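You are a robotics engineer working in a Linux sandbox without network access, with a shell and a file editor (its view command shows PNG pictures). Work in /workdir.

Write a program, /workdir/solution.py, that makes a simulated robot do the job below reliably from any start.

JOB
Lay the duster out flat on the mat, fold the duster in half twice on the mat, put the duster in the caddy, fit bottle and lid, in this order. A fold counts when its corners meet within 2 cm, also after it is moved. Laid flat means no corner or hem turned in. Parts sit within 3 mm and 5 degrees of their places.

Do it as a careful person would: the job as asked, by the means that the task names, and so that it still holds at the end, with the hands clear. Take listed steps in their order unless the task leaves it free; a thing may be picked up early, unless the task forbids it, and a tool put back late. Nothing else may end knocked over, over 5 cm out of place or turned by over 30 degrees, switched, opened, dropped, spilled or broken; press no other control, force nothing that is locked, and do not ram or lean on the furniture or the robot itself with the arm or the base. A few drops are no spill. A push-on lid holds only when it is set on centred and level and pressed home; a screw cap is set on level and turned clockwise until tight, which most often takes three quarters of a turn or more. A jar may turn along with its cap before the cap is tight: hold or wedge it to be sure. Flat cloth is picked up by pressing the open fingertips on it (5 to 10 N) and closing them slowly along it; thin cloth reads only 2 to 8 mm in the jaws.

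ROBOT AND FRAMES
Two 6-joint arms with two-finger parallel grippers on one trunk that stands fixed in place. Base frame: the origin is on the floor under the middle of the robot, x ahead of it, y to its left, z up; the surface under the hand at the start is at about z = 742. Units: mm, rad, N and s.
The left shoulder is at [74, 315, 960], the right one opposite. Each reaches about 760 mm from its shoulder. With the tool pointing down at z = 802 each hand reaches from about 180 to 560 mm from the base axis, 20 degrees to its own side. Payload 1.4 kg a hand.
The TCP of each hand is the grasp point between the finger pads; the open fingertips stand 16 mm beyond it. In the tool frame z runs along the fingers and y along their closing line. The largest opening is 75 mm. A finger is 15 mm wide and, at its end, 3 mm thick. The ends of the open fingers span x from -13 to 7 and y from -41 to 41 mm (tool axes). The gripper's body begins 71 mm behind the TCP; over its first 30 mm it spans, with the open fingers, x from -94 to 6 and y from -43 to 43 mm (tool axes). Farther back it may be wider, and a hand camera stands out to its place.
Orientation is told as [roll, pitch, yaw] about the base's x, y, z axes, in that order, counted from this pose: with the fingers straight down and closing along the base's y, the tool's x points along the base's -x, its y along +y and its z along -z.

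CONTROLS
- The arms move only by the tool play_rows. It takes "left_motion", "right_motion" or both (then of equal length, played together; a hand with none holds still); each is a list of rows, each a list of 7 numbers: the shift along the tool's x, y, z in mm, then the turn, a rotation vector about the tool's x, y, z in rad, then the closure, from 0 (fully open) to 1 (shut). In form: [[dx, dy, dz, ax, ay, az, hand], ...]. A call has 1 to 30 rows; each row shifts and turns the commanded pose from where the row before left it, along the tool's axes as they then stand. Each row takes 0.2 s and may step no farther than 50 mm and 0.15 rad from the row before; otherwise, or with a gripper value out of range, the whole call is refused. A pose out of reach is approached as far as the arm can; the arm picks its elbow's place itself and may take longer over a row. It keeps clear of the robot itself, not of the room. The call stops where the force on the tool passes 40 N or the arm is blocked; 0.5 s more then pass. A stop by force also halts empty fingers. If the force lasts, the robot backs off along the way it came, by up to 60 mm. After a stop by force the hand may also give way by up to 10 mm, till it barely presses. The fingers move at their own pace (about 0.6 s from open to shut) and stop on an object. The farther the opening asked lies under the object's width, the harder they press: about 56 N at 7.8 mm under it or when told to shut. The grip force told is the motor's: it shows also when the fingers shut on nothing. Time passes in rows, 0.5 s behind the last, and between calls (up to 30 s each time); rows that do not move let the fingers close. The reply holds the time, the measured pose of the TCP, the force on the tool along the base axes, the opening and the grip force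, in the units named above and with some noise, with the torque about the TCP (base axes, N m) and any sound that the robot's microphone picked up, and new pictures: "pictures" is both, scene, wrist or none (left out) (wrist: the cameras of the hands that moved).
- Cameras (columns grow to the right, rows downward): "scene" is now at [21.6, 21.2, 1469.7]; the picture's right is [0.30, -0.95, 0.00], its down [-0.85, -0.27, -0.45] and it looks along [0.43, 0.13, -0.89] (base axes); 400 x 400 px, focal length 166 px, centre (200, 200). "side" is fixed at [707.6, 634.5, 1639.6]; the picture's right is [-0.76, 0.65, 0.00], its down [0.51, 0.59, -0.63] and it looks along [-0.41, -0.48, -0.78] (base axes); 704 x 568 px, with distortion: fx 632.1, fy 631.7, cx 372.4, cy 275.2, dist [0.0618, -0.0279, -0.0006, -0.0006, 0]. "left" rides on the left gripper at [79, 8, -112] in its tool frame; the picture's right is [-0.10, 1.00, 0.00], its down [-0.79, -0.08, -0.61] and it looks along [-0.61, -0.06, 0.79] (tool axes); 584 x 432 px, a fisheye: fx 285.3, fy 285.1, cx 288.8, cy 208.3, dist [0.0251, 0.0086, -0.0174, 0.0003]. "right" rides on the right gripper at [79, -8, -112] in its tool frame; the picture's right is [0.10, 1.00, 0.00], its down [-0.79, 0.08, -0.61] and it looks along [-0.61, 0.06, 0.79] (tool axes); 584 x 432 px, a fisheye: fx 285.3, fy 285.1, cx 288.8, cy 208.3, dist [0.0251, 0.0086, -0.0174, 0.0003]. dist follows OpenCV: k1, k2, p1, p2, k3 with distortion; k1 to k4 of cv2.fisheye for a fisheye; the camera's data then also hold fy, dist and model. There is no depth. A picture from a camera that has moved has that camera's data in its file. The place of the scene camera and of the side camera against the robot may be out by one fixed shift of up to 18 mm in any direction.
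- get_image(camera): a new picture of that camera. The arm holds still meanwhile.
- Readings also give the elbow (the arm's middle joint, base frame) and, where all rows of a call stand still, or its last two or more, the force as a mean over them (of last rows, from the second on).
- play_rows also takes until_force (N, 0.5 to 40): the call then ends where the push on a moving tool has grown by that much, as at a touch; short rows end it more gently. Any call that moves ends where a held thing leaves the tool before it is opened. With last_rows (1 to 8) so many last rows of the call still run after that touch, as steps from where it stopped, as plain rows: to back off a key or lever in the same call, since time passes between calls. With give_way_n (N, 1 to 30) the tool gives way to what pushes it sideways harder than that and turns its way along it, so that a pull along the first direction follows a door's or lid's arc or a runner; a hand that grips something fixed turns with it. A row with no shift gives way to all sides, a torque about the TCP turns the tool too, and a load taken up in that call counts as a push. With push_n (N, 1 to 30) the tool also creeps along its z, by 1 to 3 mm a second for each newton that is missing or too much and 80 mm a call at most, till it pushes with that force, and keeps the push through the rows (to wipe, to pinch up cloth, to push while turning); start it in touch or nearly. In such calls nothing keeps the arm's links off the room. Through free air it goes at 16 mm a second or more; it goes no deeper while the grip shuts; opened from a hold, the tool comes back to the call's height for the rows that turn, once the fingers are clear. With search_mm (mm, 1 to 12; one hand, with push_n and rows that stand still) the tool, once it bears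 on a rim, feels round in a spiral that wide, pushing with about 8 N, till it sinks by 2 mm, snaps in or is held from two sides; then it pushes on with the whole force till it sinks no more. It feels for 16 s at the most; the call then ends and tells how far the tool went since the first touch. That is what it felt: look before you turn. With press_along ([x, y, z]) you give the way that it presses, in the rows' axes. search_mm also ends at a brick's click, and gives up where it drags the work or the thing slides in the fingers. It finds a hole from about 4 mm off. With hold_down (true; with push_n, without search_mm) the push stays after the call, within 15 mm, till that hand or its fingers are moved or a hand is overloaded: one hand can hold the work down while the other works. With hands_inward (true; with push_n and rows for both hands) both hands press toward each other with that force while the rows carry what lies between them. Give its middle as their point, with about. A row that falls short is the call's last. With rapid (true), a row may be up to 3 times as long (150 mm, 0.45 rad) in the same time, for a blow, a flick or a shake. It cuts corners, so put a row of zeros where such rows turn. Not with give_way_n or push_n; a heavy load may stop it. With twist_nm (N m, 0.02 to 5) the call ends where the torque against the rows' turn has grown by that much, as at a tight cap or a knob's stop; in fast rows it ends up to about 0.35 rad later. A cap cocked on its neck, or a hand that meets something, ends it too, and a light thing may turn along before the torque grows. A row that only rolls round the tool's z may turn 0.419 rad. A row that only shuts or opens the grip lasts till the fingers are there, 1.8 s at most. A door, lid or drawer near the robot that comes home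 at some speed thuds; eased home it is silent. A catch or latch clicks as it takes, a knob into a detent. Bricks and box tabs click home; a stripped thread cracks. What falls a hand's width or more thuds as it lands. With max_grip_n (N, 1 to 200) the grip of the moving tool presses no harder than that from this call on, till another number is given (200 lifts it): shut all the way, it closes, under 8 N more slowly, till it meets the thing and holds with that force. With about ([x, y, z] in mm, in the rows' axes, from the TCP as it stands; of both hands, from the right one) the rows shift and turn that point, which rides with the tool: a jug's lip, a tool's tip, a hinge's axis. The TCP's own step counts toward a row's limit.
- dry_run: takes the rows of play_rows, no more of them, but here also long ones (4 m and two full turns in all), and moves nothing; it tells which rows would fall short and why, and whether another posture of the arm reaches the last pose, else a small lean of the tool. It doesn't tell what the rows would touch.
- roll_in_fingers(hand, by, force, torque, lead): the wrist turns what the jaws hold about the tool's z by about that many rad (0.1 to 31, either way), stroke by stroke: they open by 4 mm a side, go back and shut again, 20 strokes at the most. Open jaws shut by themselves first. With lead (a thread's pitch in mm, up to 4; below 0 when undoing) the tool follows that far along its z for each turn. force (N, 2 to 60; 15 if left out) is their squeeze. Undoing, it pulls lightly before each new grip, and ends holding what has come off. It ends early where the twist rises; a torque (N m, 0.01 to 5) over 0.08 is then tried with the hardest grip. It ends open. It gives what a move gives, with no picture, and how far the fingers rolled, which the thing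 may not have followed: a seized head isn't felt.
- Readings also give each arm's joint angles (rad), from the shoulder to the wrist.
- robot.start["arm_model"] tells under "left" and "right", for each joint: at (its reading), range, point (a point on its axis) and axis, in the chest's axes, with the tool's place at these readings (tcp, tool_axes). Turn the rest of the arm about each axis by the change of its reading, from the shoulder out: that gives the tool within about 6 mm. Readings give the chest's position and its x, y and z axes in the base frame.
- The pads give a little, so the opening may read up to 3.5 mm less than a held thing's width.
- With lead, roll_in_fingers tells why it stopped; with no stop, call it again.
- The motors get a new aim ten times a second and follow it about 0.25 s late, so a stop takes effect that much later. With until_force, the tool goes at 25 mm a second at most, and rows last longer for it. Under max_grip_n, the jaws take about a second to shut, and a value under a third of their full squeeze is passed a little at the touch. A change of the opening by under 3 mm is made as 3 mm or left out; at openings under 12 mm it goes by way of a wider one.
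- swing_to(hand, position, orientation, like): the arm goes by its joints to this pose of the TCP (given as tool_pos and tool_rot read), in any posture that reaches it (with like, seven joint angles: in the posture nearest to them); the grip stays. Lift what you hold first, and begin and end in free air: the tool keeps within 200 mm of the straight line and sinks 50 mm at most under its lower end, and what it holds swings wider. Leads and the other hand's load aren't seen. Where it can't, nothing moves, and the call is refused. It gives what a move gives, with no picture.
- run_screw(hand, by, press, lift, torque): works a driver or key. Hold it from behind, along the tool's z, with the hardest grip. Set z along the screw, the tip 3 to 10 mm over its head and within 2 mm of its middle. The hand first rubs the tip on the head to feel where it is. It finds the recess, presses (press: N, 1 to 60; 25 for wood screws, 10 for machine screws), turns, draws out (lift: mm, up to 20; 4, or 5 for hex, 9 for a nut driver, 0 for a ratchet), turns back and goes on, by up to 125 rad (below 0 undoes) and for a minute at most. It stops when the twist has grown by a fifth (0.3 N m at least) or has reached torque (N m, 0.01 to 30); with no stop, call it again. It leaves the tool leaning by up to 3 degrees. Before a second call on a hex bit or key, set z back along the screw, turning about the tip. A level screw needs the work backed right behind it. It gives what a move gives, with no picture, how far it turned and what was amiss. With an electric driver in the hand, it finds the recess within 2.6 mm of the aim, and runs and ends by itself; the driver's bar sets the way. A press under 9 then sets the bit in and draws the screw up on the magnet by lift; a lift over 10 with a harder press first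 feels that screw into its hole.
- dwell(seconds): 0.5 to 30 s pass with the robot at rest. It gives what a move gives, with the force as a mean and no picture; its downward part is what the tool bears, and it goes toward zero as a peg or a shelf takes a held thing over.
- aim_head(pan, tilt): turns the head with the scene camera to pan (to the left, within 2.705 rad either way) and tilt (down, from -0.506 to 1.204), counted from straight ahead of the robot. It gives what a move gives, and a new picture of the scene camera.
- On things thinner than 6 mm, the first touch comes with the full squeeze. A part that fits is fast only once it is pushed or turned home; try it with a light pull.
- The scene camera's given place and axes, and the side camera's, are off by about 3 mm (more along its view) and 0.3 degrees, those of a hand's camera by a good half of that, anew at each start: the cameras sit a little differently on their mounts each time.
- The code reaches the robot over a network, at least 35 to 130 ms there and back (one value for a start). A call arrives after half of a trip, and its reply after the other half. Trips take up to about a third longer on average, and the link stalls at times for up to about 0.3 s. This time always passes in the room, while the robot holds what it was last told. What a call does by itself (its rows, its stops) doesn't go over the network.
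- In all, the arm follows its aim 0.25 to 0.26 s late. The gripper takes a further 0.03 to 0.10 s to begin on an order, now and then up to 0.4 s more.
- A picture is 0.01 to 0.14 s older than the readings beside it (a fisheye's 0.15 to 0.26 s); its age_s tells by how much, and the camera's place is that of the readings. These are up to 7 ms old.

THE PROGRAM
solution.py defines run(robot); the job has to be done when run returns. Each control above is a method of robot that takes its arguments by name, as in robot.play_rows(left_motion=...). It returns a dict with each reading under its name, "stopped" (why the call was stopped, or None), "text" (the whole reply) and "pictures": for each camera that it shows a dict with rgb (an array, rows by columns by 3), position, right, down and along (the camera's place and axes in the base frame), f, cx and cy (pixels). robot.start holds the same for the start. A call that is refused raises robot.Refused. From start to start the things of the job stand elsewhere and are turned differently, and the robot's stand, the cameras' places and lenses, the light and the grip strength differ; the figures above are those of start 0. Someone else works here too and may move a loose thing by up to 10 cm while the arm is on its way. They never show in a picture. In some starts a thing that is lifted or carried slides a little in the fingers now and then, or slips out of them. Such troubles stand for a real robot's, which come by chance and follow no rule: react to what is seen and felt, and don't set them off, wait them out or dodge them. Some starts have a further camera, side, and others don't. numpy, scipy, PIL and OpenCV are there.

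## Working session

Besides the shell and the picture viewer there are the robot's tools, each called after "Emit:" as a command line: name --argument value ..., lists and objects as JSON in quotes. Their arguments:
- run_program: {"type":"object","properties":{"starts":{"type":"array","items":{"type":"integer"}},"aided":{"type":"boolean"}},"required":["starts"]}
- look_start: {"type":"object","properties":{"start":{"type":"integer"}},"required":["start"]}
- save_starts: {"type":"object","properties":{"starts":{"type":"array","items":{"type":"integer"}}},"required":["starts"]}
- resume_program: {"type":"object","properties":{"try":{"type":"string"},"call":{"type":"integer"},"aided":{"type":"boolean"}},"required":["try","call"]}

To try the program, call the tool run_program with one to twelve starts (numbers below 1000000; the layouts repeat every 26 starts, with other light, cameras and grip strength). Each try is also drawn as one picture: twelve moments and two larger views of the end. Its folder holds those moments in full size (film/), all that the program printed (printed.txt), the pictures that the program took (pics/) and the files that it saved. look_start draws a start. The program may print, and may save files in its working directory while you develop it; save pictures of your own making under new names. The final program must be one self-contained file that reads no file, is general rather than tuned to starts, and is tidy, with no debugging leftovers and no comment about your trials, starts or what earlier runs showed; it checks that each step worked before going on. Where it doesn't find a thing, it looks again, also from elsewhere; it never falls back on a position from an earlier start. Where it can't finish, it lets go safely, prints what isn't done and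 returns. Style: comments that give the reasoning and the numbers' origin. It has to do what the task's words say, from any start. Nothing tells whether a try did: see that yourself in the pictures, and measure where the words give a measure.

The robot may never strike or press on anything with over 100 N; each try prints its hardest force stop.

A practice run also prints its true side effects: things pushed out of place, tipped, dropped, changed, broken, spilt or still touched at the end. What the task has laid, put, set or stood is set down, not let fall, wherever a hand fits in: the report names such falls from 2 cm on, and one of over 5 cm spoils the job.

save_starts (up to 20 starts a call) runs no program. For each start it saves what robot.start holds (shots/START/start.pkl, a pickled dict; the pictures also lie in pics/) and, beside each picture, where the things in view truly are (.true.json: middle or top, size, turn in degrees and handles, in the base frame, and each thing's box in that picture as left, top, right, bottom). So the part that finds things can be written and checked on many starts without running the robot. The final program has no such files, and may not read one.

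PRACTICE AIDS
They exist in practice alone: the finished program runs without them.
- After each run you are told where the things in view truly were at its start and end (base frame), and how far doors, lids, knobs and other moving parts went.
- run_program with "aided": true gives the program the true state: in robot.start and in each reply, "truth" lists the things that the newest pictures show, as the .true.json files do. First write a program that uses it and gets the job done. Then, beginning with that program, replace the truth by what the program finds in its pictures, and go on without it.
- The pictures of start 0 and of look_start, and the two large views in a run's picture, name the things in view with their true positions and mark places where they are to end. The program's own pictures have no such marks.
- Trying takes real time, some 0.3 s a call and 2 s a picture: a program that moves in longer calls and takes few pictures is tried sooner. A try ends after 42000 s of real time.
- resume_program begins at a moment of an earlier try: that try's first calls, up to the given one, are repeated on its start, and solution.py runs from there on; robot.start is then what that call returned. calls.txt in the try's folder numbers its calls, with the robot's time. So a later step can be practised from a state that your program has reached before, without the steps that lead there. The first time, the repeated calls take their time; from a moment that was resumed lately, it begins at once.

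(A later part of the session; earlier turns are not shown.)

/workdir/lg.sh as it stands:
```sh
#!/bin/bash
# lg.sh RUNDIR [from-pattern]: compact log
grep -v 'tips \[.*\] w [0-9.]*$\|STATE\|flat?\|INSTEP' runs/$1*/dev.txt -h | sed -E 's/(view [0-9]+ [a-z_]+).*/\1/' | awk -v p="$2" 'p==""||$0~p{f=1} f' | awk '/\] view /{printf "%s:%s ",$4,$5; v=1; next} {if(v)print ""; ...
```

```bash
cd /workdir && cat src/p03_arm.py
```

```text
# ----------------------------------------------------------------------------
# The arms: self-calibration on the mat, and moves that allow for friction
# ----------------------------------------------------------------------------

class Calibration:
    """Kalman filter for how an arm truly stands, given its readings.

    The readings are off by up to 6 degrees. Every hand picture that shows the
    mat's edges tells the camera's true pose, and so trains this model. All
    places in the program are thereby counted from the mat.

    Unknowns, as (mean, spread), from fits of this model to the arms:"""

    PRIOR = np.array(
        [(0, .015), (0, .02), (0, .02), (0, .05), (0, .05), (0, .06)]              # joint offsets, rad
        + [(.42, .15), (.08, .05), (.05, .05), (.07, .1), (.15, .1), (.12, .1)]    # twist per rad of lag
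        + [(0, 1e-6), (.0008, .0005), (0, .0015), (.007, .004), (.008, .01), (.004, .01)]  # sag per N m
        + [(0, 1.5), (0, 1.5), (0, 4), (0, .003), (0, .003), (0, .003)]            # tool shift and turn
        + [(6, 14), (0, 14), (0, 5), (0, .008), (-.015, .008)])                    # base shift and lean
    UNMODELLED = np.diag(np.square([0.8, 0.8, 0.6, 0.002, 0.002, 0.002]))          # what such fits leave

    def __init__(self, hand):
        self.hand = hand
        self.mean = self.PRIOR[:, 0].copy()
        self.cov = np.diag(self.PRIOR[:, 1] ** 2)

    def pose(self, q, lag):
        """The true TCP and tool axes, and how they change with the unknowns."""
        p, rot, points, axes = forward(self.hand, q)
        # Rough masses (kg) of the links and the hand; only the trend with posture matters.
        masses = [(1, points[1:3].mean(0), 1.2), (2, points[2:4].mean(0), 1.0),
                  (4, points[4], 0.85), (5, p - rot @ (30, 0, 95), 0.8)]
        load = 9.81e-3 * sum(m * (np.arange(6) <= link) * cross2(c - points, axes) for link, c, m in masses)
        m = self.mean
        p, rot, points, axes = forward(self.hand, q + m[:6] + m[6:12] * lag + m[12:18] * load)
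        joints = np.vstack([np.cross(axes, p - points).T, axes.T])
        arm, lean = p + rot @ m[18:21] - points[0], turn([m[27], m[28], 0])
        base = np.vstack([np.c_[np.eye(3), np.cross(np.eye(3)[:2], arm).T], np.c_[np.zeros((3, 3)), np.eye(3)[:, :2]]])
        slope = np.hstack([joints, joints * lag, joints * load, np.kron(np.eye(2), rot), base])
        return points[0] + m[24:27] + lean @ arm, lean @ rot @ turn(m[21:24]), slope

    def joints_for(self, p, rot):
        """The readings at which the tool truly has this pose. At an end stop it gives up 1 degree rather than 1 mm."""
        q, weights = np.clip(inverse(self.hand, p, rot)[0], JOINT_MIN, JOINT_MAX), np.repeat((1, 57), 3)
        for _ in range(6):
            true_p, true_rot, slope = self.pose(q, np.zeros(6))
            error = weights * np.r_[p - true_p, turn_vector(rot @ true_rot.T)]
            bounds = np.maximum(JOINT_MIN - q, -0.3), np.minimum(JOINT_MAX - q, 0.3)
            step = lsq_linear(weights[:, None] * slope[:, :6], error, bounds, method="bvls").x
            q = q + step
            if norm(step) < 0.002:
                break
        return q

    def correct(self, view, read, q, lag, mat):
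        """Gives the view its true place, and the tool's as view.tool; learns from the mat's edges, if given."""
        p, rot, slope = self.pose(q, lag)
        offset, mount = read[1].T @ (view.p - read[0]), read[1].T @ view.rot
        rays = []
        if mat is not None:
            rays = view.rays(mat_border(view))
            rays = rays[np.abs(mat.outside(border_misfit(mat, MAT_Z, rays, p + rot @ offset, rot @ mount)[1])) < 90]
        spread = slope @ self.cov @ slope.T + self.UNMODELLED
        whiten = np.linalg.cholesky(np.linalg.inv(spread)).T
        x, view.support = np.zeros(6), 0

        def misfit(x):
            tool = turn(x[3:]) @ rot
            return view.focal[0] * border_misfit(mat, MAT_Z, rays, p + x[:3] + tool @ offset, tool @ mount)[0]

        def slope_at(x):
            steps = np.diag([0.1] * 3 + [0.0003] * 3)
            return np.array([(misfit(x + s) - misfit(x - s)) / (2 * s.sum()) for s in steps]).T

        if len(rays) >= 30:
            # Neighbouring border points err together, so each counts as if good to 1 px only.
            first = np.clip(view.focal[0] * np.sqrt(np.trace(spread[3:, 3:])) + 2, 3, 25)
            for width in np.repeat(np.geomspace(first, 0.7, 5), 3):
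                r, grad = misfit(x), slope_at(x)
                # What hides the mat gives false edges inside it, never outside.
                weight = 1 / (1 + (r / width / np.where(r > 0, 1 + width / 8, 1)) ** 2) ** 2 / max(width / 2, 1) ** 2
                info = grad.T @ (weight[:, None] * grad)
                pull = grad.T @ (weight * (grad @ x - r))
                x = np.linalg.solve(info + whiten.T @ whiten, pull)
            r = misfit(x)
            support = int(np.sum(np.abs(r) < 0.8))
            if support >= max(25, 0.4 * len(r)) and np.mean(r > 2.5) < 0.08 and norm(whiten @ x) < 7:
                view.support = support
                gain = self.cov @ slope.T @ whiten.T @ whiten
                self.mean += gain @ x
                self.cov -= gain @ (spread - np.linalg.inv(info + whiten.T @ whiten)) @ gain.T
            else:
                x = np.zeros(6)
        view.tool = p + x[:3], turn(x[3:]) @ rot
        view.p, view.rot = view.tool[0] + view.tool[1] @ offset, view.tool[1] @ mount
        view.surprise = x


class Arm:
    # Friction leaves each joint about this far short of its command (readings against commands).
    FRICTION = np.array([0.005, 0.018, 0.016, 0.011, 0.010, 0.009])
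    STIFFNESS = np.array([80.0, 80.0, 80.0, 10.0, 10.0, 10.0])   # N m / rad; agrees with the force readings

    def __init__(self, hand, reply):
        self.hand = hand
        self.calibration = Calibration(hand)
        self.closure = 0.0
        self.grip = None    # how it pinches the duster, while it does
        self.in_step = True     # whether the commanded pose is known exactly
        self.take(reply)
        self.anchor()

    def take(self, reply):
        rot = Rotation.from_euler("xyz", reply[self.hand + "_tool_rot"]).as_matrix() @ FINGERS_DOWN
        self.read = np.array(reply[self.hand + "_tool_pos"], float), rot
        self.q = inverse(self.hand, *self.read)[0]
        self.width, self.joints = reply[self.hand + "_width"], list(reply[self.hand + "_joint angles"])
        self.squeeze = reply[self.hand + "_finger_force"]
        self.force = np.array(reply.get(self.hand + "_mean force", reply[self.hand + "_force"]), float)

    def anchor(self):
        """Takes the present readings for the commanded pose."""
        self.sent, self.aim, self.lead = self.read, self.q.copy(), np.zeros(6)
        self.goal = self.pose()
        self.stance = stance_of(*self.goal)

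    def lag(self):
        return np.clip(self.q - inverse(self.hand, *self.sent)[0], -0.04, 0.04)

    def pose(self):
        return self.calibration.pose(self.q, self.lag())[:2]

    def tips(self):
        p, rot = self.pose()
        return p + rot @ (-3, 0, TIP)

    def command(self, q):
        """Joint command that brings the arm to q: it leads by the friction, the way each joint goes."""
        step = q - self.aim
        moving = np.abs(step) > 0.0015
        self.lead = np.where(moving, np.sign(step) * self.FRICTION, self.lead)
        self.aim = np.where(moving, q, self.aim)
        return np.clip(q + self.lead, JOINT_MIN - 0.03, JOINT_MAX + 0.03)

    def pushing(self, pose, force, point=(-3, 0, TIP)):
        """Joint command for a pose in which a point of the tool bears on something: it bends the soft joints just so far."""
        self.goal, q = pose, self.calibration.joints_for(*pose)
        p, rot, points, axes = forward(self.hand, q)
        return self.command(q + np.cross(axes, p + rot @ point - points) @ force / 1000 / self.STIFFNESS)

    def row_to(self, q, closure):
        p, rot = forward(self.hand, q)[:2]
        row = [*(self.sent[1].T @ (p - self.sent[0])), *turn_vector(self.sent[1].T @ rot), closure]
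        self.sent = p, rot
        return [float(v) for v in row]


def rest_stance(hand):
    """Up and out to the side, out of the other hand's way and of the head's view."""
    return Stance((280, 400 * SIDE[hand], 965), 0, 0.15)


def raised(hand, p, rot):
    """This pose moved up over everything on the table, and inward where the reach asks for it."""
    inward = -at(along(bearing(hand, p)), 0)
    for back in range(0, 120, 15):
        higher = at(p, max(p[2], 915)) + back * inward
        if reaches(hand, higher, rot, spare=5, margin=0):
            return higher, rot
    return p, rot


def rows_needed(hand, q0, q1):
    """A row may go 50 mm and 0.15 rad at most; the fastest eighth of the move sets the pace.

    Shoulder and elbow lift the arm's weight, and fall behind if asked for more than 0.1 rad a row."""
    poses = [forward(hand, q)[:2] for q in np.linspace(q0, q1, 9)]
    pace = max(max(norm(p1 - p0) / 46, norm(turn_vector(rot0.T @ rot1)) / 0.138)
               for (p0, rot0), (p1, rot1) in zip(poses, poses[1:]))
    return max(1, int(np.ceil(8 * pace)), int(np.ceil((np.abs(q1 - q0) / (.14, .1, .1, .16, .16, .16)).max())))


def straight(starts, legs):
    """The hands' stances at each row on straight lines; each leg is ({hand: stance}, mm to a row)."""
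    for goals, step in legs:
        # The yaw is counted from the arm's bearing, so it never passes the last joint's end stops.
        ends = {hand: [np.r_[s.tips, wrap(s.yaw - bearing(hand, s.tips)), s.pitch, s.roll] for s in (starts[hand], goal)]
                for hand, goal in goals.items()}
        count = int(np.ceil(max(max(norm((b - a)[:3]) / step, norm((b - a)[3:]) / 0.12, 1) for a, b in ends.values())))
        for share in np.arange(1, count + 1) / count:
            between = {hand: a + share * (b - a) for hand, (a, b) in ends.items()}
            yield {hand: Stance(x[:3], x[3] + bearing(hand, x), *x[4:]) for hand, x in between.items()}
        starts = goals


class Rig:
    """Both arms and the cameras. Poses given to it are true ones: (TCP, tool axes)."""

    def __init__(self, robot):
        self.robot = robot
        self.arms = {hand: Arm(hand, robot.start) for hand in SIDE}
        self.mat = self.caddy = None
        self.floor = None   # the part of the mat that is clear of other things
        self.room = {}      # boxes to keep out of, by name, as (footprint, top)

    def take(self, reply):
        for arm in self.arms.values():
            arm.take(reply)
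        return reply

    def angles(self, hand):
        return inverse(hand, *self.arms[hand].goal)[0]

    def room_gap(self, hand, q):
        """How clear one arm is of the table, the boxes and the robot's body."""
        shape = balls(hand, q)
        gaps = [body_gap(hand, q), (shape[1:, 2] - shape[1:, 3]).min() - MAT_Z]
        for square, top in self.room.values():
            gaps.append((np.hypot(square.distance(shape), np.maximum(shape[:, 2] - top, 0)) - shape[:, 3]).min())
        return min(gaps)

    def arms_gap(self, angles):
        """How clear the arms are of each other with these hands at these joint angles, and the other as it stands.

        The robot refuses a row by its own readings, so those must be clear too; 12 mm are for the commands' lead."""
        angles = {hand: angles[hand] if hand in angles else self.angles(hand) for hand in SIDE}
        least = gap(*(balls(hand, q) for hand, q in angles.items()))
        if least < 60:
            errors = {hand: arm.calibration.mean for hand, arm in self.arms.items()}
            least = min(least + 6, gap(*(balls(hand, q - errors[hand][:6]) - np.r_[errors[hand][24:27], 0]
                                         for hand, q in angles.items())))
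        return least - 12

    def clearance(self, angles):
        return min(self.arms_gap(angles), *(self.room_gap(hand, q) for hand, q in angles.items()))

    def stance_gap(self, *steps):
        """The least clearance in mm over these {hand: stance}."""
        return min(self.clearance(angles_of(poses_of(stances))) for stances in steps)

    def kept_apart(self, stances):
        """Where the arms would meet, these hands lean away from each other until they don't."""
        left, right = (stances.get(hand, arm.stance).tips for hand, arm in self.arms.items())
        inward, best = unit(unit((right - left)[:2]) + (0, -1)), (-np.inf, stances)
        for lean in np.arange(0, 0.9, 0.04):
            leant = {hand: stance.swung(SIDE[hand] * lean * inward) for hand, stance in stances.items()}
            best = max(best, (self.arms_gap(angles_of(poses_of(leant))), leant), key=lambda b: b[0])
            if best[0] >= 0:
                break
        return best[1]

    def play(self, commands, still=0, **options):
        """Plays joint commands, given for each hand as a list of (angles, closure)."""
        steps = {hand: [] for hand in commands}
        last = {hand: inverse(hand, *self.arms[hand].sent)[0] for hand in commands}
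        for step in zip(*commands.values()):
            parts = 1 if options.get("rapid") else max(rows_needed(hand, last[hand], q) for hand, (q, _) in zip(commands, step))
            for hand, (q, closure) in zip(commands, step):
                steps[hand] += [(between, closure) for between in np.linspace(last[hand], q, parts + 1)[1:]]
                last[hand], self.arms[hand].closure = q, closure
        for hand in commands:
            steps[hand] += [(last[hand], self.arms[hand].closure)] * still
        count = max(map(len, steps.values()))
        for first in range(0, count, 30):
            rows = {hand + "_motion": [self.arms[hand].row_to(*step) for step in steps[hand][first:first + 30]]
                    for hand in commands}
            reply = self.take(self.robot.play_rows(**rows, **options))
            # A row that falls short ends the call as well, but is told under a name of its own.
            stopped = reply["stopped"] or next((name for name in reply if "out of reach" in name), None)
            if not stopped:
                continue
            say('SHORT', [reply[n] for n in reply if 'out of reach' in n], 'gap', self.arms_gap({h: a.q + a.calibration.mean[:6] for h, a in self.arms.items()}), [np.round(a.q, 3).tolist() for a in self.arms.values()]) #DEV
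            for arm in self.arms.values():     # after a stop the robot commands the pose that it measures
                arm.sent, arm.in_step = arm.read if arm.hand in commands else arm.sent, False
            if "left the tool" not in stopped or any(self.arms[hand].grip is None for hand in commands):
                for hand in commands:
                    self.arms[hand].anchor()
                raise Knocked(stopped)
            # Cloth that shifts between closing jaws stops a call too, so go on; the caller checks its grip.
            row = re.search(r"row (\d+)", stopped)
            done = min(first + (int(row.group(1)) if row else 30), count - 1)
            return self.play({hand: steps[hand][done:] for hand in commands}, **options)

    def fall_into_step(self, hand):
        """Rows only shift the commanded pose. After a call was cut short, this tells the robot the pose itself."""
        arm = self.arms[hand]
        angles = Rotation.from_matrix(arm.sent[1] @ FINGERS_DOWN).as_euler("xyz")
        try:
            before = arm.read[0] #DEV
            self.take(self.robot.swing_to(hand=hand, position=arm.sent[0].tolist(), orientation=angles.tolist(), like=arm.joints))
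            say('INSTEP', hand, arm.read[0] - before) #DEV
            arm.in_step = True
        except self.robot.Refused as refusal:
            print("swing_to:", refusal)

    def follow(self, path, still=0, **options):
        """Goes by the joints through a list of {hand: pose}, a row or more to each."""
        commands = {}
        for hand, goal in path[-1].items():
            arm = self.arms[hand]
            commands[hand] = [(arm.command(arm.calibration.joints_for(*poses[hand])), arm.closure) for poses in path]
            arm.goal = goal
        self.play(commands, still, **options)

    def parted(self, poses):
        """Poses a little way off, to which these hands get with the arms drawing apart from the start."""
        start = angles_of(poses)

        def moved(hand, outward, up):
            q = inverse(hand, poses[hand][0] + up * UP, poses[hand][1])[0]
            return q - (outward, 0, 0, 0, 0, 0)

        def merit(end):
            steps = [{hand: start[hand] + share * (q - start[hand]) for hand, q in end.items()} for share in (0.1, 0.4, 1)]
            room = min(0, *(self.room_gap(hand, q) for step in steps for hand, q in step.items()))
            return np.dot([self.arms_gap(step) for step in steps], (6, 1, 0.3)) + 8 * room

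        ways = [[moved(hand, outward, up) for outward in (0, 0.2) for up in (0, 40) if up or not outward or p[2] > 790]
                for hand, (p, _) in poses.items()]
        best = max((dict(zip(poses, ends)) for ends in product(*ways)), key=merit)
        return {hand: forward(hand, q)[:2] for hand, q in best.items()}

    def swing(self, goals, still=0):
        """By the joints to these poses or stances, round about if the straight way is not clear."""
        poses = {hand: goal.pose(hand) if isinstance(goal, Stance) else goal for hand, goal in goals.items()}
        now, first = {hand: self.arms[hand].goal for hand in goals}, []

        def aside(where):
            return {hand: stance_of(*pose).moved((0, 55 * SIDE[hand], 45)).pose(hand) for hand, pose in where.items()}

        def least_gap(route):
            stops = [np.array([*angles_of(stop).values()]) for stop in [now] + route + [poses]]
            return min(self.clearance(dict(zip(poses, q))) for a, b in zip(stops, stops[1:]) for q in np.linspace(a, b, 12))

        if self.arms_gap({}) < -5:  # from so near, the robot lets the arms only part
            now = self.parted(now)
            first = [now]
        rest = {hand: rest_stance(hand).pose(hand) for hand in goals}
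        risen, above = ({hand: raised(hand, *where[hand]) for hand in goals} for where in (now, poses))
        routes = [[], [above], [risen], [risen, above], [aside(poses)], [aside(now)], [aside(now), aside(poses)],
                  [risen, aside(above), aside(poses)], [aside(now), aside(risen), aside(above), aside(poses)]]
        routes += [[risen, {**risen, hand: above[hand]}, above] for hand in goals]
        routes += [[aside(risen), rest, {**rest, hand: aside(above)[hand]}, aside(above)] for hand in goals]
        enough = min(5, *(self.clearance(angles_of(end)) - 3 for end in (now, poses)))
        route = next((route for route in routes if least_gap(route) >= enough), None)
        if route is None:
            route = max(routes, key=least_gap)
            say('tight swing', least_gap(route), enough) #DEV
            if least_gap(route) < min(enough - 5, -18):   # more than the balls and boxes have to spare
                raise Failed("no clear way for the arm")
        for hand, goal in goals.items():
            self.arms[hand].stance = goal if isinstance(goal, Stance) else stance_of(*goal)
        self.follow(first + route + [poses], still)
        for hand in goals:
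            if not self.arms[hand].in_step:
                self.fall_into_step(hand)
                self.follow([{hand: poses[hand]}], still)

    def line(self, *legs, still=0, **options):
        """Straight from stance to stance; each leg is ({hand: stance}, mm to a row)."""
        steps = [self.kept_apart(stances) for stances in straight({hand: arm.stance for hand, arm in self.arms.items()}, legs)]
        for hand, stance in steps[-1].items():
            self.arms[hand].stance = stance
        self.follow([poses_of(stances) for stances in steps], still, **options)

    def shifted(self, hands, shift):
        return {hand: self.arms[hand].stance.moved(shift) for hand in hands}

    def press(self, hands, force, still=1):
        """Leans the fingertips on what is under them."""
        self.play({hand: [(self.arms[hand].pushing(self.arms[hand].goal, -share * force * UP), self.arms[hand].closure)
                          for share in (0.5, 1)] for hand in hands}, still)

    def rub(self, shifts, widths, force, rows, still=1):
        """Slides the hands by these shifts with a downward force, while the jaws go to these openings."""
        commands = {}
        for hand, shift in shifts.items():
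            arm = self.arms[hand]
            closures = np.linspace(arm.closure, 1 - widths[hand] / OPENING, rows + 1)[1:]
            # Small steps under 12 mm would go by way of a wider opening, so that part is one step.
            closures[:-1] = np.minimum(closures[:-1], 0.8)
            start, step, commands[hand] = arm.stance, arm.grip.step * (closures[-1] > 0.9), []
            for row, closure in enumerate(closures, 1):
                arm.stance = start.moved(shift * row / rows)
                if step:
                    arm.stance.roll = np.arcsin(step / max(OPENING * (1 - closure), 10 + 1.5 * abs(step)))
                # A row that only works the jaws may last 1.8 s; with a hair of roll it lasts 0.2 s.
                hair = (0, 0, 0, 0, 0, 0.002 * ((rows - row) % 2))
                commands[hand].append((arm.pushing(arm.stance.pose(hand), -force * UP) + hair, float(closure)))
        self.play(commands, still)

    def slide(self, legs, force):
        """Drags the fingertips over the mat with a downward force; each leg is a shift for each hand.

        The soft wrists would trail by 2 cm, so the commands also allow for friction of 0.6 times that force."""
        commands = {hand: [] for hand in legs[0]}
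        for shifts in legs:
            rows = int(np.ceil(max(map(norm, shifts.values())) / 7))
            for hand, shift in shifts.items():
                arm = self.arms[hand]
                for _ in range(rows):
                    arm.stance = arm.stance.moved(at(shift / rows, 0))
                    commands[hand].append((arm.pushing(arm.stance.pose(hand), force * at(0.6 * unit(shift), -1)), arm.closure))
        self.play(commands, still=1)

    def settle(self, hands, within=2.0, tries=3):
        """Takes out what friction has left between each hand and its goal."""
        for _ in range(tries):
            commands = {}
            for hand in hands:
                arm = self.arms[hand]
                p, rot = arm.pose()
                if norm(p - arm.goal[0]) + 100 * norm(turn_vector(rot @ arm.goal[1].T)) <= within + 0.5:
                    continue
                error = arm.calibration.joints_for(*arm.goal) - arm.calibration.joints_for(p, rot)
                lead, way = inverse(hand, *arm.sent)[0] - arm.q, np.sign(error)
                # A joint that is pushed the right way already needs the rest of the way on top;
                # one that must turn back needs its friction the other way as well.
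                moving = np.abs(error) > np.array([1, 1, 1, 2, 2, 4]) * 0.001
                arm.lead = np.where(moving, way * np.maximum(way * lead, 0.85 * Arm.FRICTION), lead)
                arm.aim = arm.q + error * moving
                commands[hand] = [(arm.aim + arm.lead, arm.closure)]
            if not commands:
                return
            self.play(commands, still=1)

    def grip(self, widths, still=0, **options):
        """Moves the jaws to these openings; the row lasts until they are there."""
        self.play({hand: [(inverse(hand, *self.arms[hand].sent)[0], 1 - width / OPENING)]
                   for hand, width in widths.items()}, still, **options)

    def look(self, hand, learn=True):
        """A picture from a hand at rest, with its true place. learn=False leaves the calibration alone."""
        arm = self.arms[hand]
        for _ in range(4):
            view = View(self.robot.get_image(camera=hand)["pictures"][hand])
            # A picture is older than its given place, so it is of use only if the arm had come to rest.
            if norm(view.p - arm.read[0] - arm.read[1] @ hand_camera(hand)[0]) < 2.5:
                break
            say('stale', norm(view.p - arm.read[0] - arm.read[1] @ hand_camera(hand)[0])) #DEV
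            self.take(self.robot.dwell(seconds=0.5))
        arm.calibration.correct(view, arm.read, arm.q, arm.lag(), self.mat if learn else None)
        rows, cols = view.rgb.shape[:2]
        covered = behind_gripper(np.stack(np.meshgrid(np.arange(cols), np.arange(rows)), -1), arm.width).astype(np.uint8)
        for *centre, radius in balls(OTHER[hand], self.angles(OTHER[hand])):
            size = view.focal[0] * (radius + 15) / max(norm(centre - view.p), 100)
            cv2.circle(covered, tuple(int(x) for x in view.project(centre)[0]), int(size), 1, -1)
        view.covered = covered > 0
        return view
```

```bash
cd /workdir && cat src/p07_pinching.py; cat hx.py; ls runs/034* | head -80
```

```text
# ----------------------------------------------------------------------------
# Pinching the duster
# ----------------------------------------------------------------------------

PRESS = 6.0         # N; the task says 5 to 10
HELD = 0.9          # empty jaws read 0, one doubled layer about 1.6 mm
# Ways to pinch a corner, closing along one of its hems: how far the jaws' middle is along
# that hem and in from it, and their opening. The next is tried when one gets no hold.
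PINCHES = [(25, 15, 42), (30, 17, 46), (39, 16, 44)]
PITCHES = sorted(np.arange(-0.5, 0.81, 0.1), key=abs)


def survey(rig, hands, square, distance=420):
    """Looks at the duster where it should be, and again from elsewhere if part of it is hidden; None if it is not on the mat."""
    duster, views = None, []
    for _ in range(3):
        views += look_at(rig, hands, spread_over(square, MAT_Z), distance, unlike=views)
        try:
            duster = Duster(views[-len(hands):], rig.mat.centre)
        except Failed:
            square, distance = rig.mat, 480
            continue
        if duster.unseen < 15 or len(hands) == 1:
            break
        square = Square(duster.centre, 0, np.abs(duster.border - duster.centre).max())
    return duster


def stances_at(rig, hand, tips, yaws, pitches=PITCHES):
    """Ways to set both fingertips down at this place at about one of these yaws, as (cost, stance), the best first.

    Far places need the hand swung forward, which works only when it faces away from its shoulder."""
    found, home = [], bearing(hand, tips)
    wanted = wrap(np.array(yaws) - home)
    for yaw in {*np.clip(wanted[:, None] + (0, 0.2, -0.2, 0.45, -0.45, 0.8, -0.8), -1.8, 1.8).ravel()}:
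        for pitch in pitches:
            # A swung hand stands on one edge of its fingers, which should be the one at this place.
            edge = at(5 * np.clip(pitch / 0.15, -1, 1) * along(home + yaw), 6 * abs(np.sin(pitch)))
            stance = Stance(tips + edge, home + yaw, pitch)
            pose = stance.leant(hand, 0)
            if (reaches(hand, *pose, spare=20) and reaches(hand, *stance.moved(25 * UP).leant(hand, 0))
                    and rig.room_gap(hand, inverse(hand, *pose)[0]) > 0):
                found.append((2.5 * np.abs(yaw - wanted).min() + 0.8 * abs(pitch), stance))
                break
    return sorted(found, key=lambda f: f[0])


class Grip:
    """A hand's way of pinching the duster by a spot of its outline.

    The hand shifts by `draw` while the jaws shut, so that the finger on the
    side of the duster's body stays put and only the other one gathers cloth."""

    def __init__(self, spot, stance, bite, draw, cost, layers=0):
        self.spot, self.bite, self.cost = spot, bite, cost
        self.draw = float(draw @ left_of(along(stance.yaw)))
        # With one finger on the mat and one on so many layers, the hand is rolled to touch with both.
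        self.step = 2.0 * layers * np.sign(self.draw)
        self.stance = Stance(stance.tips + layers * UP, stance.yaw, stance.pitch, np.arcsin(self.step / bite))

    def shift(self, stance):
        return at(self.draw * left_of(along(stance.yaw)), 0)

    def shut(self):
        return self.stance.moved(self.shift(self.stance))

    def over(self, height):
        """A swung hand comes down along its fingers."""
        return self.stance.moved(at(-max(self.stance.pitch, 0) * max(height - 12, 0) * along(self.stance.yaw), height))

    def approach(self):
        return self.over(75).moved(at(-12 * along(self.stance.yaw), 0))

    def overhang(self, way):
        """How far the spot lies beyond the shut jaws in this direction, as the cloth lay."""
        return float((self.spot.tip - self.shut().tips)[:2] @ way)


def grips_at(rig, hand, spot, offset, closing, bite, drawn=False, cost=0.0, layers=0):
    """Grips at an offset from the spot that close along a direction, the best first."""
    tips = at(spot.tip[:2] + offset, MAT_Z)
    if any(box.distance(tips) < bite / 2 + 8 for box, _ in rig.room.values()):
        return []
    return [Grip(spot, stance, bite, drawn * bite / 2 * closing, cost + more, layers)
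            for more, stance in stances_at(rig, hand, tips, heading(closing) + np.array([-0.5, 0.5]) * np.pi)]


def spot_grips(rig, hand, spot, style=0, toward=None):
    """Grips for a corner or a point of a hem, the best first; `toward` is the way to the other hand.

    The weave bends easily only along the hems, so the jaws close along one: if they can,
    across the way to the other hand, as the ridge in them would else run on as a long pleat."""
    reach, inset, bite = PINCHES[style]
    if not isinstance(spot, Corner):
        return grips_at(rig, hand, spot, -inset * spot.out, left_of(spot.out), bite)
    if spot.angle < 1.1:    # several layers rolled to a point
        return grips_at(rig, hand, spot, -32 * spot.out, left_of(spot.out), 45)
    grips = []
    for way, run, side in zip(spot.ways, spot.runs, (1, -1)):
        offset = (reach + inset * max(1 / np.tan(spot.angle), 0)) * way + side * inset * left_of(way)
        cost = 0.6 * ramp(run, 70, 30) + (0 if toward is None else 2.5 * abs(way @ unit(toward)))
        grips += grips_at(rig, hand, spot, offset, way, bite, drawn=True, cost=cost)
    return sorted(grips, key=lambda grip: grip.cost)


def grips_gap(rig, grips):
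    """The least clearance on the way down to these grips and while they shut."""
    return rig.stance_gap(*({hand: stage(grip) for hand, grip in grips.items()}
                            for stage in (Grip.approach, lambda grip: grip.stance, Grip.shut)))


def holding(rig):
    return [hand for hand, arm in rig.arms.items() if arm.grip and arm.closure == 1 and HELD < arm.width < 24]


def find_again(view, spot):
    """How far from where it was seen before a close look shows the spot; None if the duster is not there."""
    sighting, shifts = Sighting(view, spot.tip, 90), []
    if isinstance(spot, Corner):
        for other in sighting.corners:
            point, miss = meeting((spot.eye, other.eye), (spot.tip, other.tip))
            level = view.on_plane(view.project(other.tip), spot.tip[2])[0]
            # Two looks from much the same side don't tell the height.
            crossed = norm(np.cross(unit(point - spot.eye), unit(point - other.eye))) > 0.35
            tip = point if crossed and miss < 5 and MAT_Z - 4 < point[2] < MAT_Z + 40 else level
            if other.out @ spot.out > 0.6 and norm(tip[:2] - spot.tip[:2]) < 24:
                shifts.append(at(tip - spot.tip, 0))
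    elif not spot.raised:
        steps = np.arange(-20.0, 21.0)
        cells = sighting.cell(spot.tip[:2] + np.outer(steps, spot.out))
        cloth = sighting.cloth[cells]
        edges = np.flatnonzero(cloth[:-1] & ~cloth[1:] & ~sighting.blind[cells][1:])
        shifts = [at(steps[edge] * spot.out, 0) for edge in edges]
    if shifts:
        return min(shifts, key=norm)
    inner, outer = (sighting.cell(spot.tip[:2] + np.outer(reach, spot.out)) for reach in ((-14, -32), (22, 45)))
    return np.zeros(3) if (sighting.cloth | sighting.hidden)[inner].any() and not sighting.cloth[outer].all() else None


def pinch(rig, grips, force=PRESS, lift=30):
    """Pinches up the duster with {hand: grip}, and tells which hands got hold of it.

    Someone may have moved it while the arm was on its way, so each hand looks again from close by."""
    for hand, grip in grips.items():
        rig.arms[hand].closure, rig.arms[hand].grip = 1 - grip.bite / OPENING, grip
    rig.swing({hand: grip.approach() for hand, grip in grips.items()}, still=3)
    shifts = {hand: find_again(rig.look(hand), grip.spot) if grip.spot else np.zeros(3) for hand, grip in grips.items()}
    if any(shift is None for shift in shifts.values()):
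        raise Failed("the duster is no longer where it was")

    def over(height):
        return {hand: grip.over(height).moved(shifts[hand]) for hand, grip in grips.items()}

    rig.line((over(40), 25), (over(12), 14), still=1)
    rig.settle(grips, tries=1)
    rig.line((over(2), 10))
    rig.press(grips, force)
    dev_pinch(rig, grips, shifts) #DEV
    rig.rub({hand: grip.shift(grip.stance) for hand, grip in grips.items()}, dict.fromkeys(grips, 0.0), force, 6, still=2)
    rig.line((rig.shifted(grips, 10 * UP), 8), (rig.shifted(grips, lift * UP), 15))
    say('lifted', [rig.arms[h].width for h in grips]) #DEV
    missed = [hand for hand in grips if hand not in holding(rig)]
    if missed:  # a mere wisp of cloth must not be dragged off
        rig.grip(dict.fromkeys(missed, 30))
    return [hand for hand in grips if hand not in missed]


def take_hold(rig, grips):
    """Pinches; a hand that misses tries the other ways of pinching its spot."""
    pinch(rig, grips)
    for hand, grip in grips.items():
        for style in range(1, len(PINCHES)):
            if hand in holding(rig):
                break
            # Like the first in yaw, as the way on was planned with that.
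            choices = [g for g in spot_grips(rig, hand, grip.spot, style) if grips_gap(rig, {hand: g}) > 0]
            if choices:
                pinch(rig, {hand: min(choices, key=lambda g: g.cost + abs(wrap(g.stance.yaw - grip.stance.yaw)))})
    return holding(rig)


def let_go(rig, hands, wider=22):
    """Opens on the mat as the pinch closed, and further, which smooths its ridge out again; then rises."""
    arms = {hand: rig.arms[hand] for hand in hands}
    widths = {hand: min(arm.grip.bite + wider, OPENING) for hand, arm in arms.items()}
    rig.press(hands, 2.5)
    rig.rub({hand: -arm.grip.shift(arm.stance) * widths[hand] / arm.grip.bite for hand, arm in arms.items()}, widths, 2.5, 7)
    rise(rig, hands)


def rise(rig, hands):
    for hand in hands:
        rig.arms[hand].grip = None
    rig.line((rig.shifted(hands, 20 * UP), 10), (rig.shifted(hands, 100 * UP), 40))


class TwoHands:
    """Both hands on the duster, to be moved and turned as one."""

    def __init__(self, stances):
        self.stances = stances
        left, right = stances["left"].tips, stances["right"].tips
        self.width, self.middle, self.line = norm(left - right), (left + right)[:2] / 2, heading(left - right)

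    def yaw(self, hand, place, twist):
        """The hand's yaw, counted from its bearing, when it has turned along with the duster."""
        stance = self.stances[hand]
        home = bearing(hand, stance.tips)
        return wrap(stance.yaw - home) + twist + home - bearing(hand, place)

    def over(self, middle, height, twist, width):
        places = {hand: middle + side * along(self.line + twist) * width / 2 for hand, side in SIDE.items()}
        return {hand: Stance(at(place, MAT_Z + height), bearing(hand, place) + np.clip(self.yaw(hand, place, twist), -1.8, 1.8))
                for hand, place in places.items()}


def set_down(rig):
    """Lowers whatever the hands still hold of the duster, well inside the mat's edges, and lets go."""
    hands = holding(rig)
    if hands:
        middle = np.mean([rig.arms[hand].stance.tips for hand in hands], axis=0)
        shift = at(rig.floor.nearest(middle, 130) - middle[:2], 0)
        # From over the caddy it must first clear the rim, hanging at full length.
        up = max(1020 - middle[2], 0) * UP if rig.floor.outside(middle) > 20 else 0 * UP
        rig.line((rig.shifted(hands, up), 30), (rig.shifted(hands, up + shift), 30),
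                 ({hand: s.raised_to(MAT_Z + 8) for hand, s in rig.shifted(hands, shift).items()}, 20))
        let_go(rig, hands, 0)


def retreat(rig):
    """After a knock or a failed step: lets go, and gets both hands up and away."""
    for attempt in range(4):
        try:
            if attempt < 2:
                set_down(rig)
            rig.grip(dict.fromkeys(SIDE, 55), still=2, max_grip_n=200)
            for arm in rig.arms.values():
                arm.grip = None
            low = [hand for hand, arm in rig.arms.items() if arm.stance.tips[2] < 850]
            if low and (attempt % 2 or rig.arms_gap({}) > -5):
                rig.follow([{hand: backed(rig.arms[hand].goal, distance) for hand in low} for distance in (25, 70)])
            park(rig, SIDE)
            return
        except Failed as failure:
            print("while backing off:", failure)
            say('FAILED retreat', failure) #DEV
import sys
from ld import *
# hx.py run cols scale s:i ... : whole pictures, own corners marked; side views are cropped round the duster
run=sys.argv[1]; cols=int(sys.argv[2]); sc=float(sys.argv[3]); ims=[];labs=[]
for a in sys.argv[4:]:
    s,i=a.split(':'); v=load(run,s,int(i))
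    if v is None: continue
    im=v.rgb[:,:,::-1].copy(); C=getattr(v,'C',None)
    if C is not None and v.fisheye is None: C=C-v.off
    if v.fisheye is None and C is not None:
        c=v.project(np.array(v.truth['duster']['centre'])[None])[0].astype(int); x0,y0=max(c[0]-117,0),max(c[1]-86,0); im=cv2.resize(im[y0:y0+173,x0:x0+234],(584,432),interpolation=cv2.INTER_CUBIC); uv=(v.project(C)-(x0,y0))*2.5
    elif C is not None: uv=v.project(C)
    else: uv=[]; im=cv2.resize(im,(584,432))
    for j,p in enumerate(uv): p=tuple(int(np.clip(x,-99,999)) for x in p); cv2.circle(im,p,2,(0,0,255),-1); cv2.putText(im,str(j),p,0,.6,(0,0,255),1)
    ims.append(cv2.convertScaleAbs(im,alpha=min(2.,215/np.percentile(im,99)))); labs.append(a+' '+v.label)
mont(ims,cols,'v/a.png',sc,labs)
calls.txt
dev.txt
film
film.png
pics
printed.txt
solution.py
state_0_5.pkl
state_1_26.pkl
state_2_52.pkl
views
```

```bash
cd /workdir && ls runs | tail -8; python3 hx.py 034 3 0.8 50:9 50:10 50:11 50:12 50:14 50:15 50:17 50:20 50:27
```

```text
027_start50
028_start50
029_start50
030_start50
031_start50
032_start50
033_start50
034_start50
```

View /workdir/v/a.png

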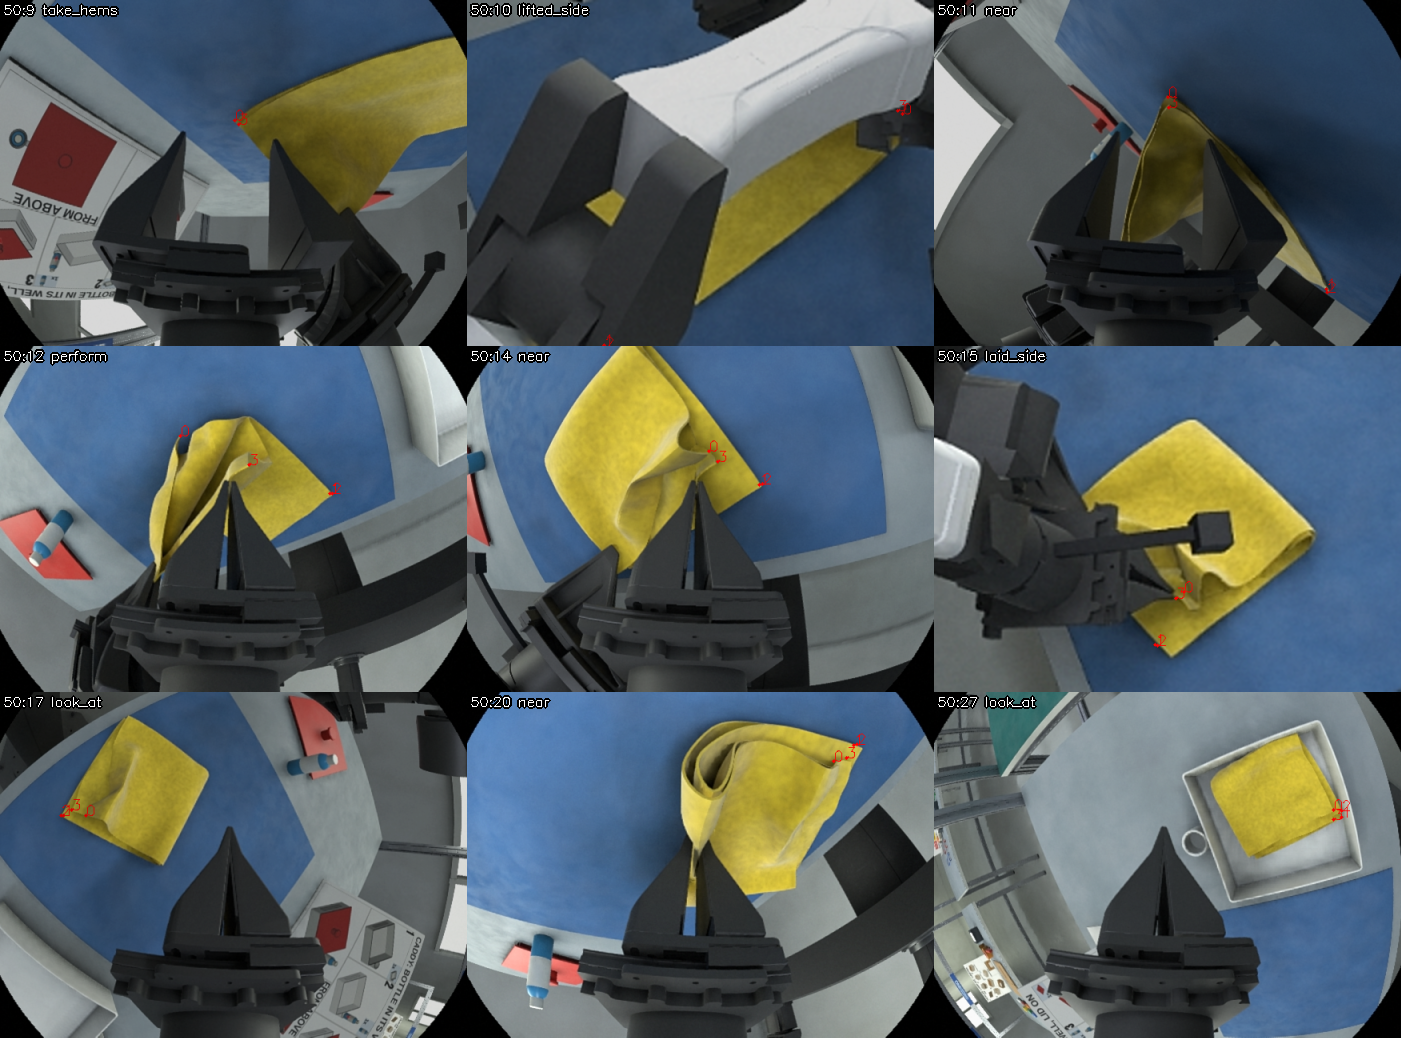

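```bash
cd /workdir && ./lg.sh 033 2>/dev/null | cut -c1-300 | grep -A14 doubling; python3 hx.py 033 3 0.8 50:9 50:11 50:12 50:14 50:15 50:17; cp v/a.png v/b.png;  python3 hx.py 034 2 1.2 50:9 50:11
```

```text
[26 313s] doubling left cost 0.76 lean (0.45, 0.45, 0.4) origin [610.3  16.7] way [-95.6 -29.5]
[27 319s] AT before moving [0, 3] [[0, 2, 2], [1, 3, 5]] static [[297, 3, 1], [299, 0, 4]] A [[19, 134, 11]] B [[36, -36, 66]] w 2.10 56.00
9:take_hems 10:lifted_side 
[33 326s] AT lifted moving [0, 3] [[3, 3, 12], [6, 4, 17]] static [[297, 3, 1], [299, 0, 4]] A [[76, 74, 100]] B [[34, -36, 66]] w 2.10 56.00 [[6, 1, 17]]
11:near 
[37 333s]   tips right [577.9  33.6 763.5] w 56.00
[37 333s] AT astride moving [0, 3] [[2, 5, 11], [7, 5, 16]] static [[297, 3, 1], [299, 0, 4]] A [[76, 74, 101]] B [[26, 26, 22]] w 2.10 56.00 [27.4 16. ]
12:perform 13:top_side 
[41 340s] AT top moving [0, 3] [[146, 7, 99], [160, 8, 98]] static [[290, 1, 1], [290, -1, 4]] A [[156, 127, 118]] B [[158, 30, 108]] w 2.10 1.80 1 [[291, 0, 2]]
14:near 
[45 348s]   tips right [347.4 -35.6 759.9] w 1.80
15:laid_side 
[46 348s] AT laid moving [0, 3] [[267, 5, 14], [268, 9, 5]] static [[290, 1, 1], [290, -1, 5]] A [[270, 124, 22]] B [[267, 27, 18]] w 2.10 1.80
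16:look_at 17:look_at 
[51 358s] AT after moving [0, 3] [[269, -4, 18], [280, -1, 7]] static [[290, 1, 1], [290, -1, 5]] A [[189, 109, 222]] B [[183, 48, 172]] w 0.00 0.00
```

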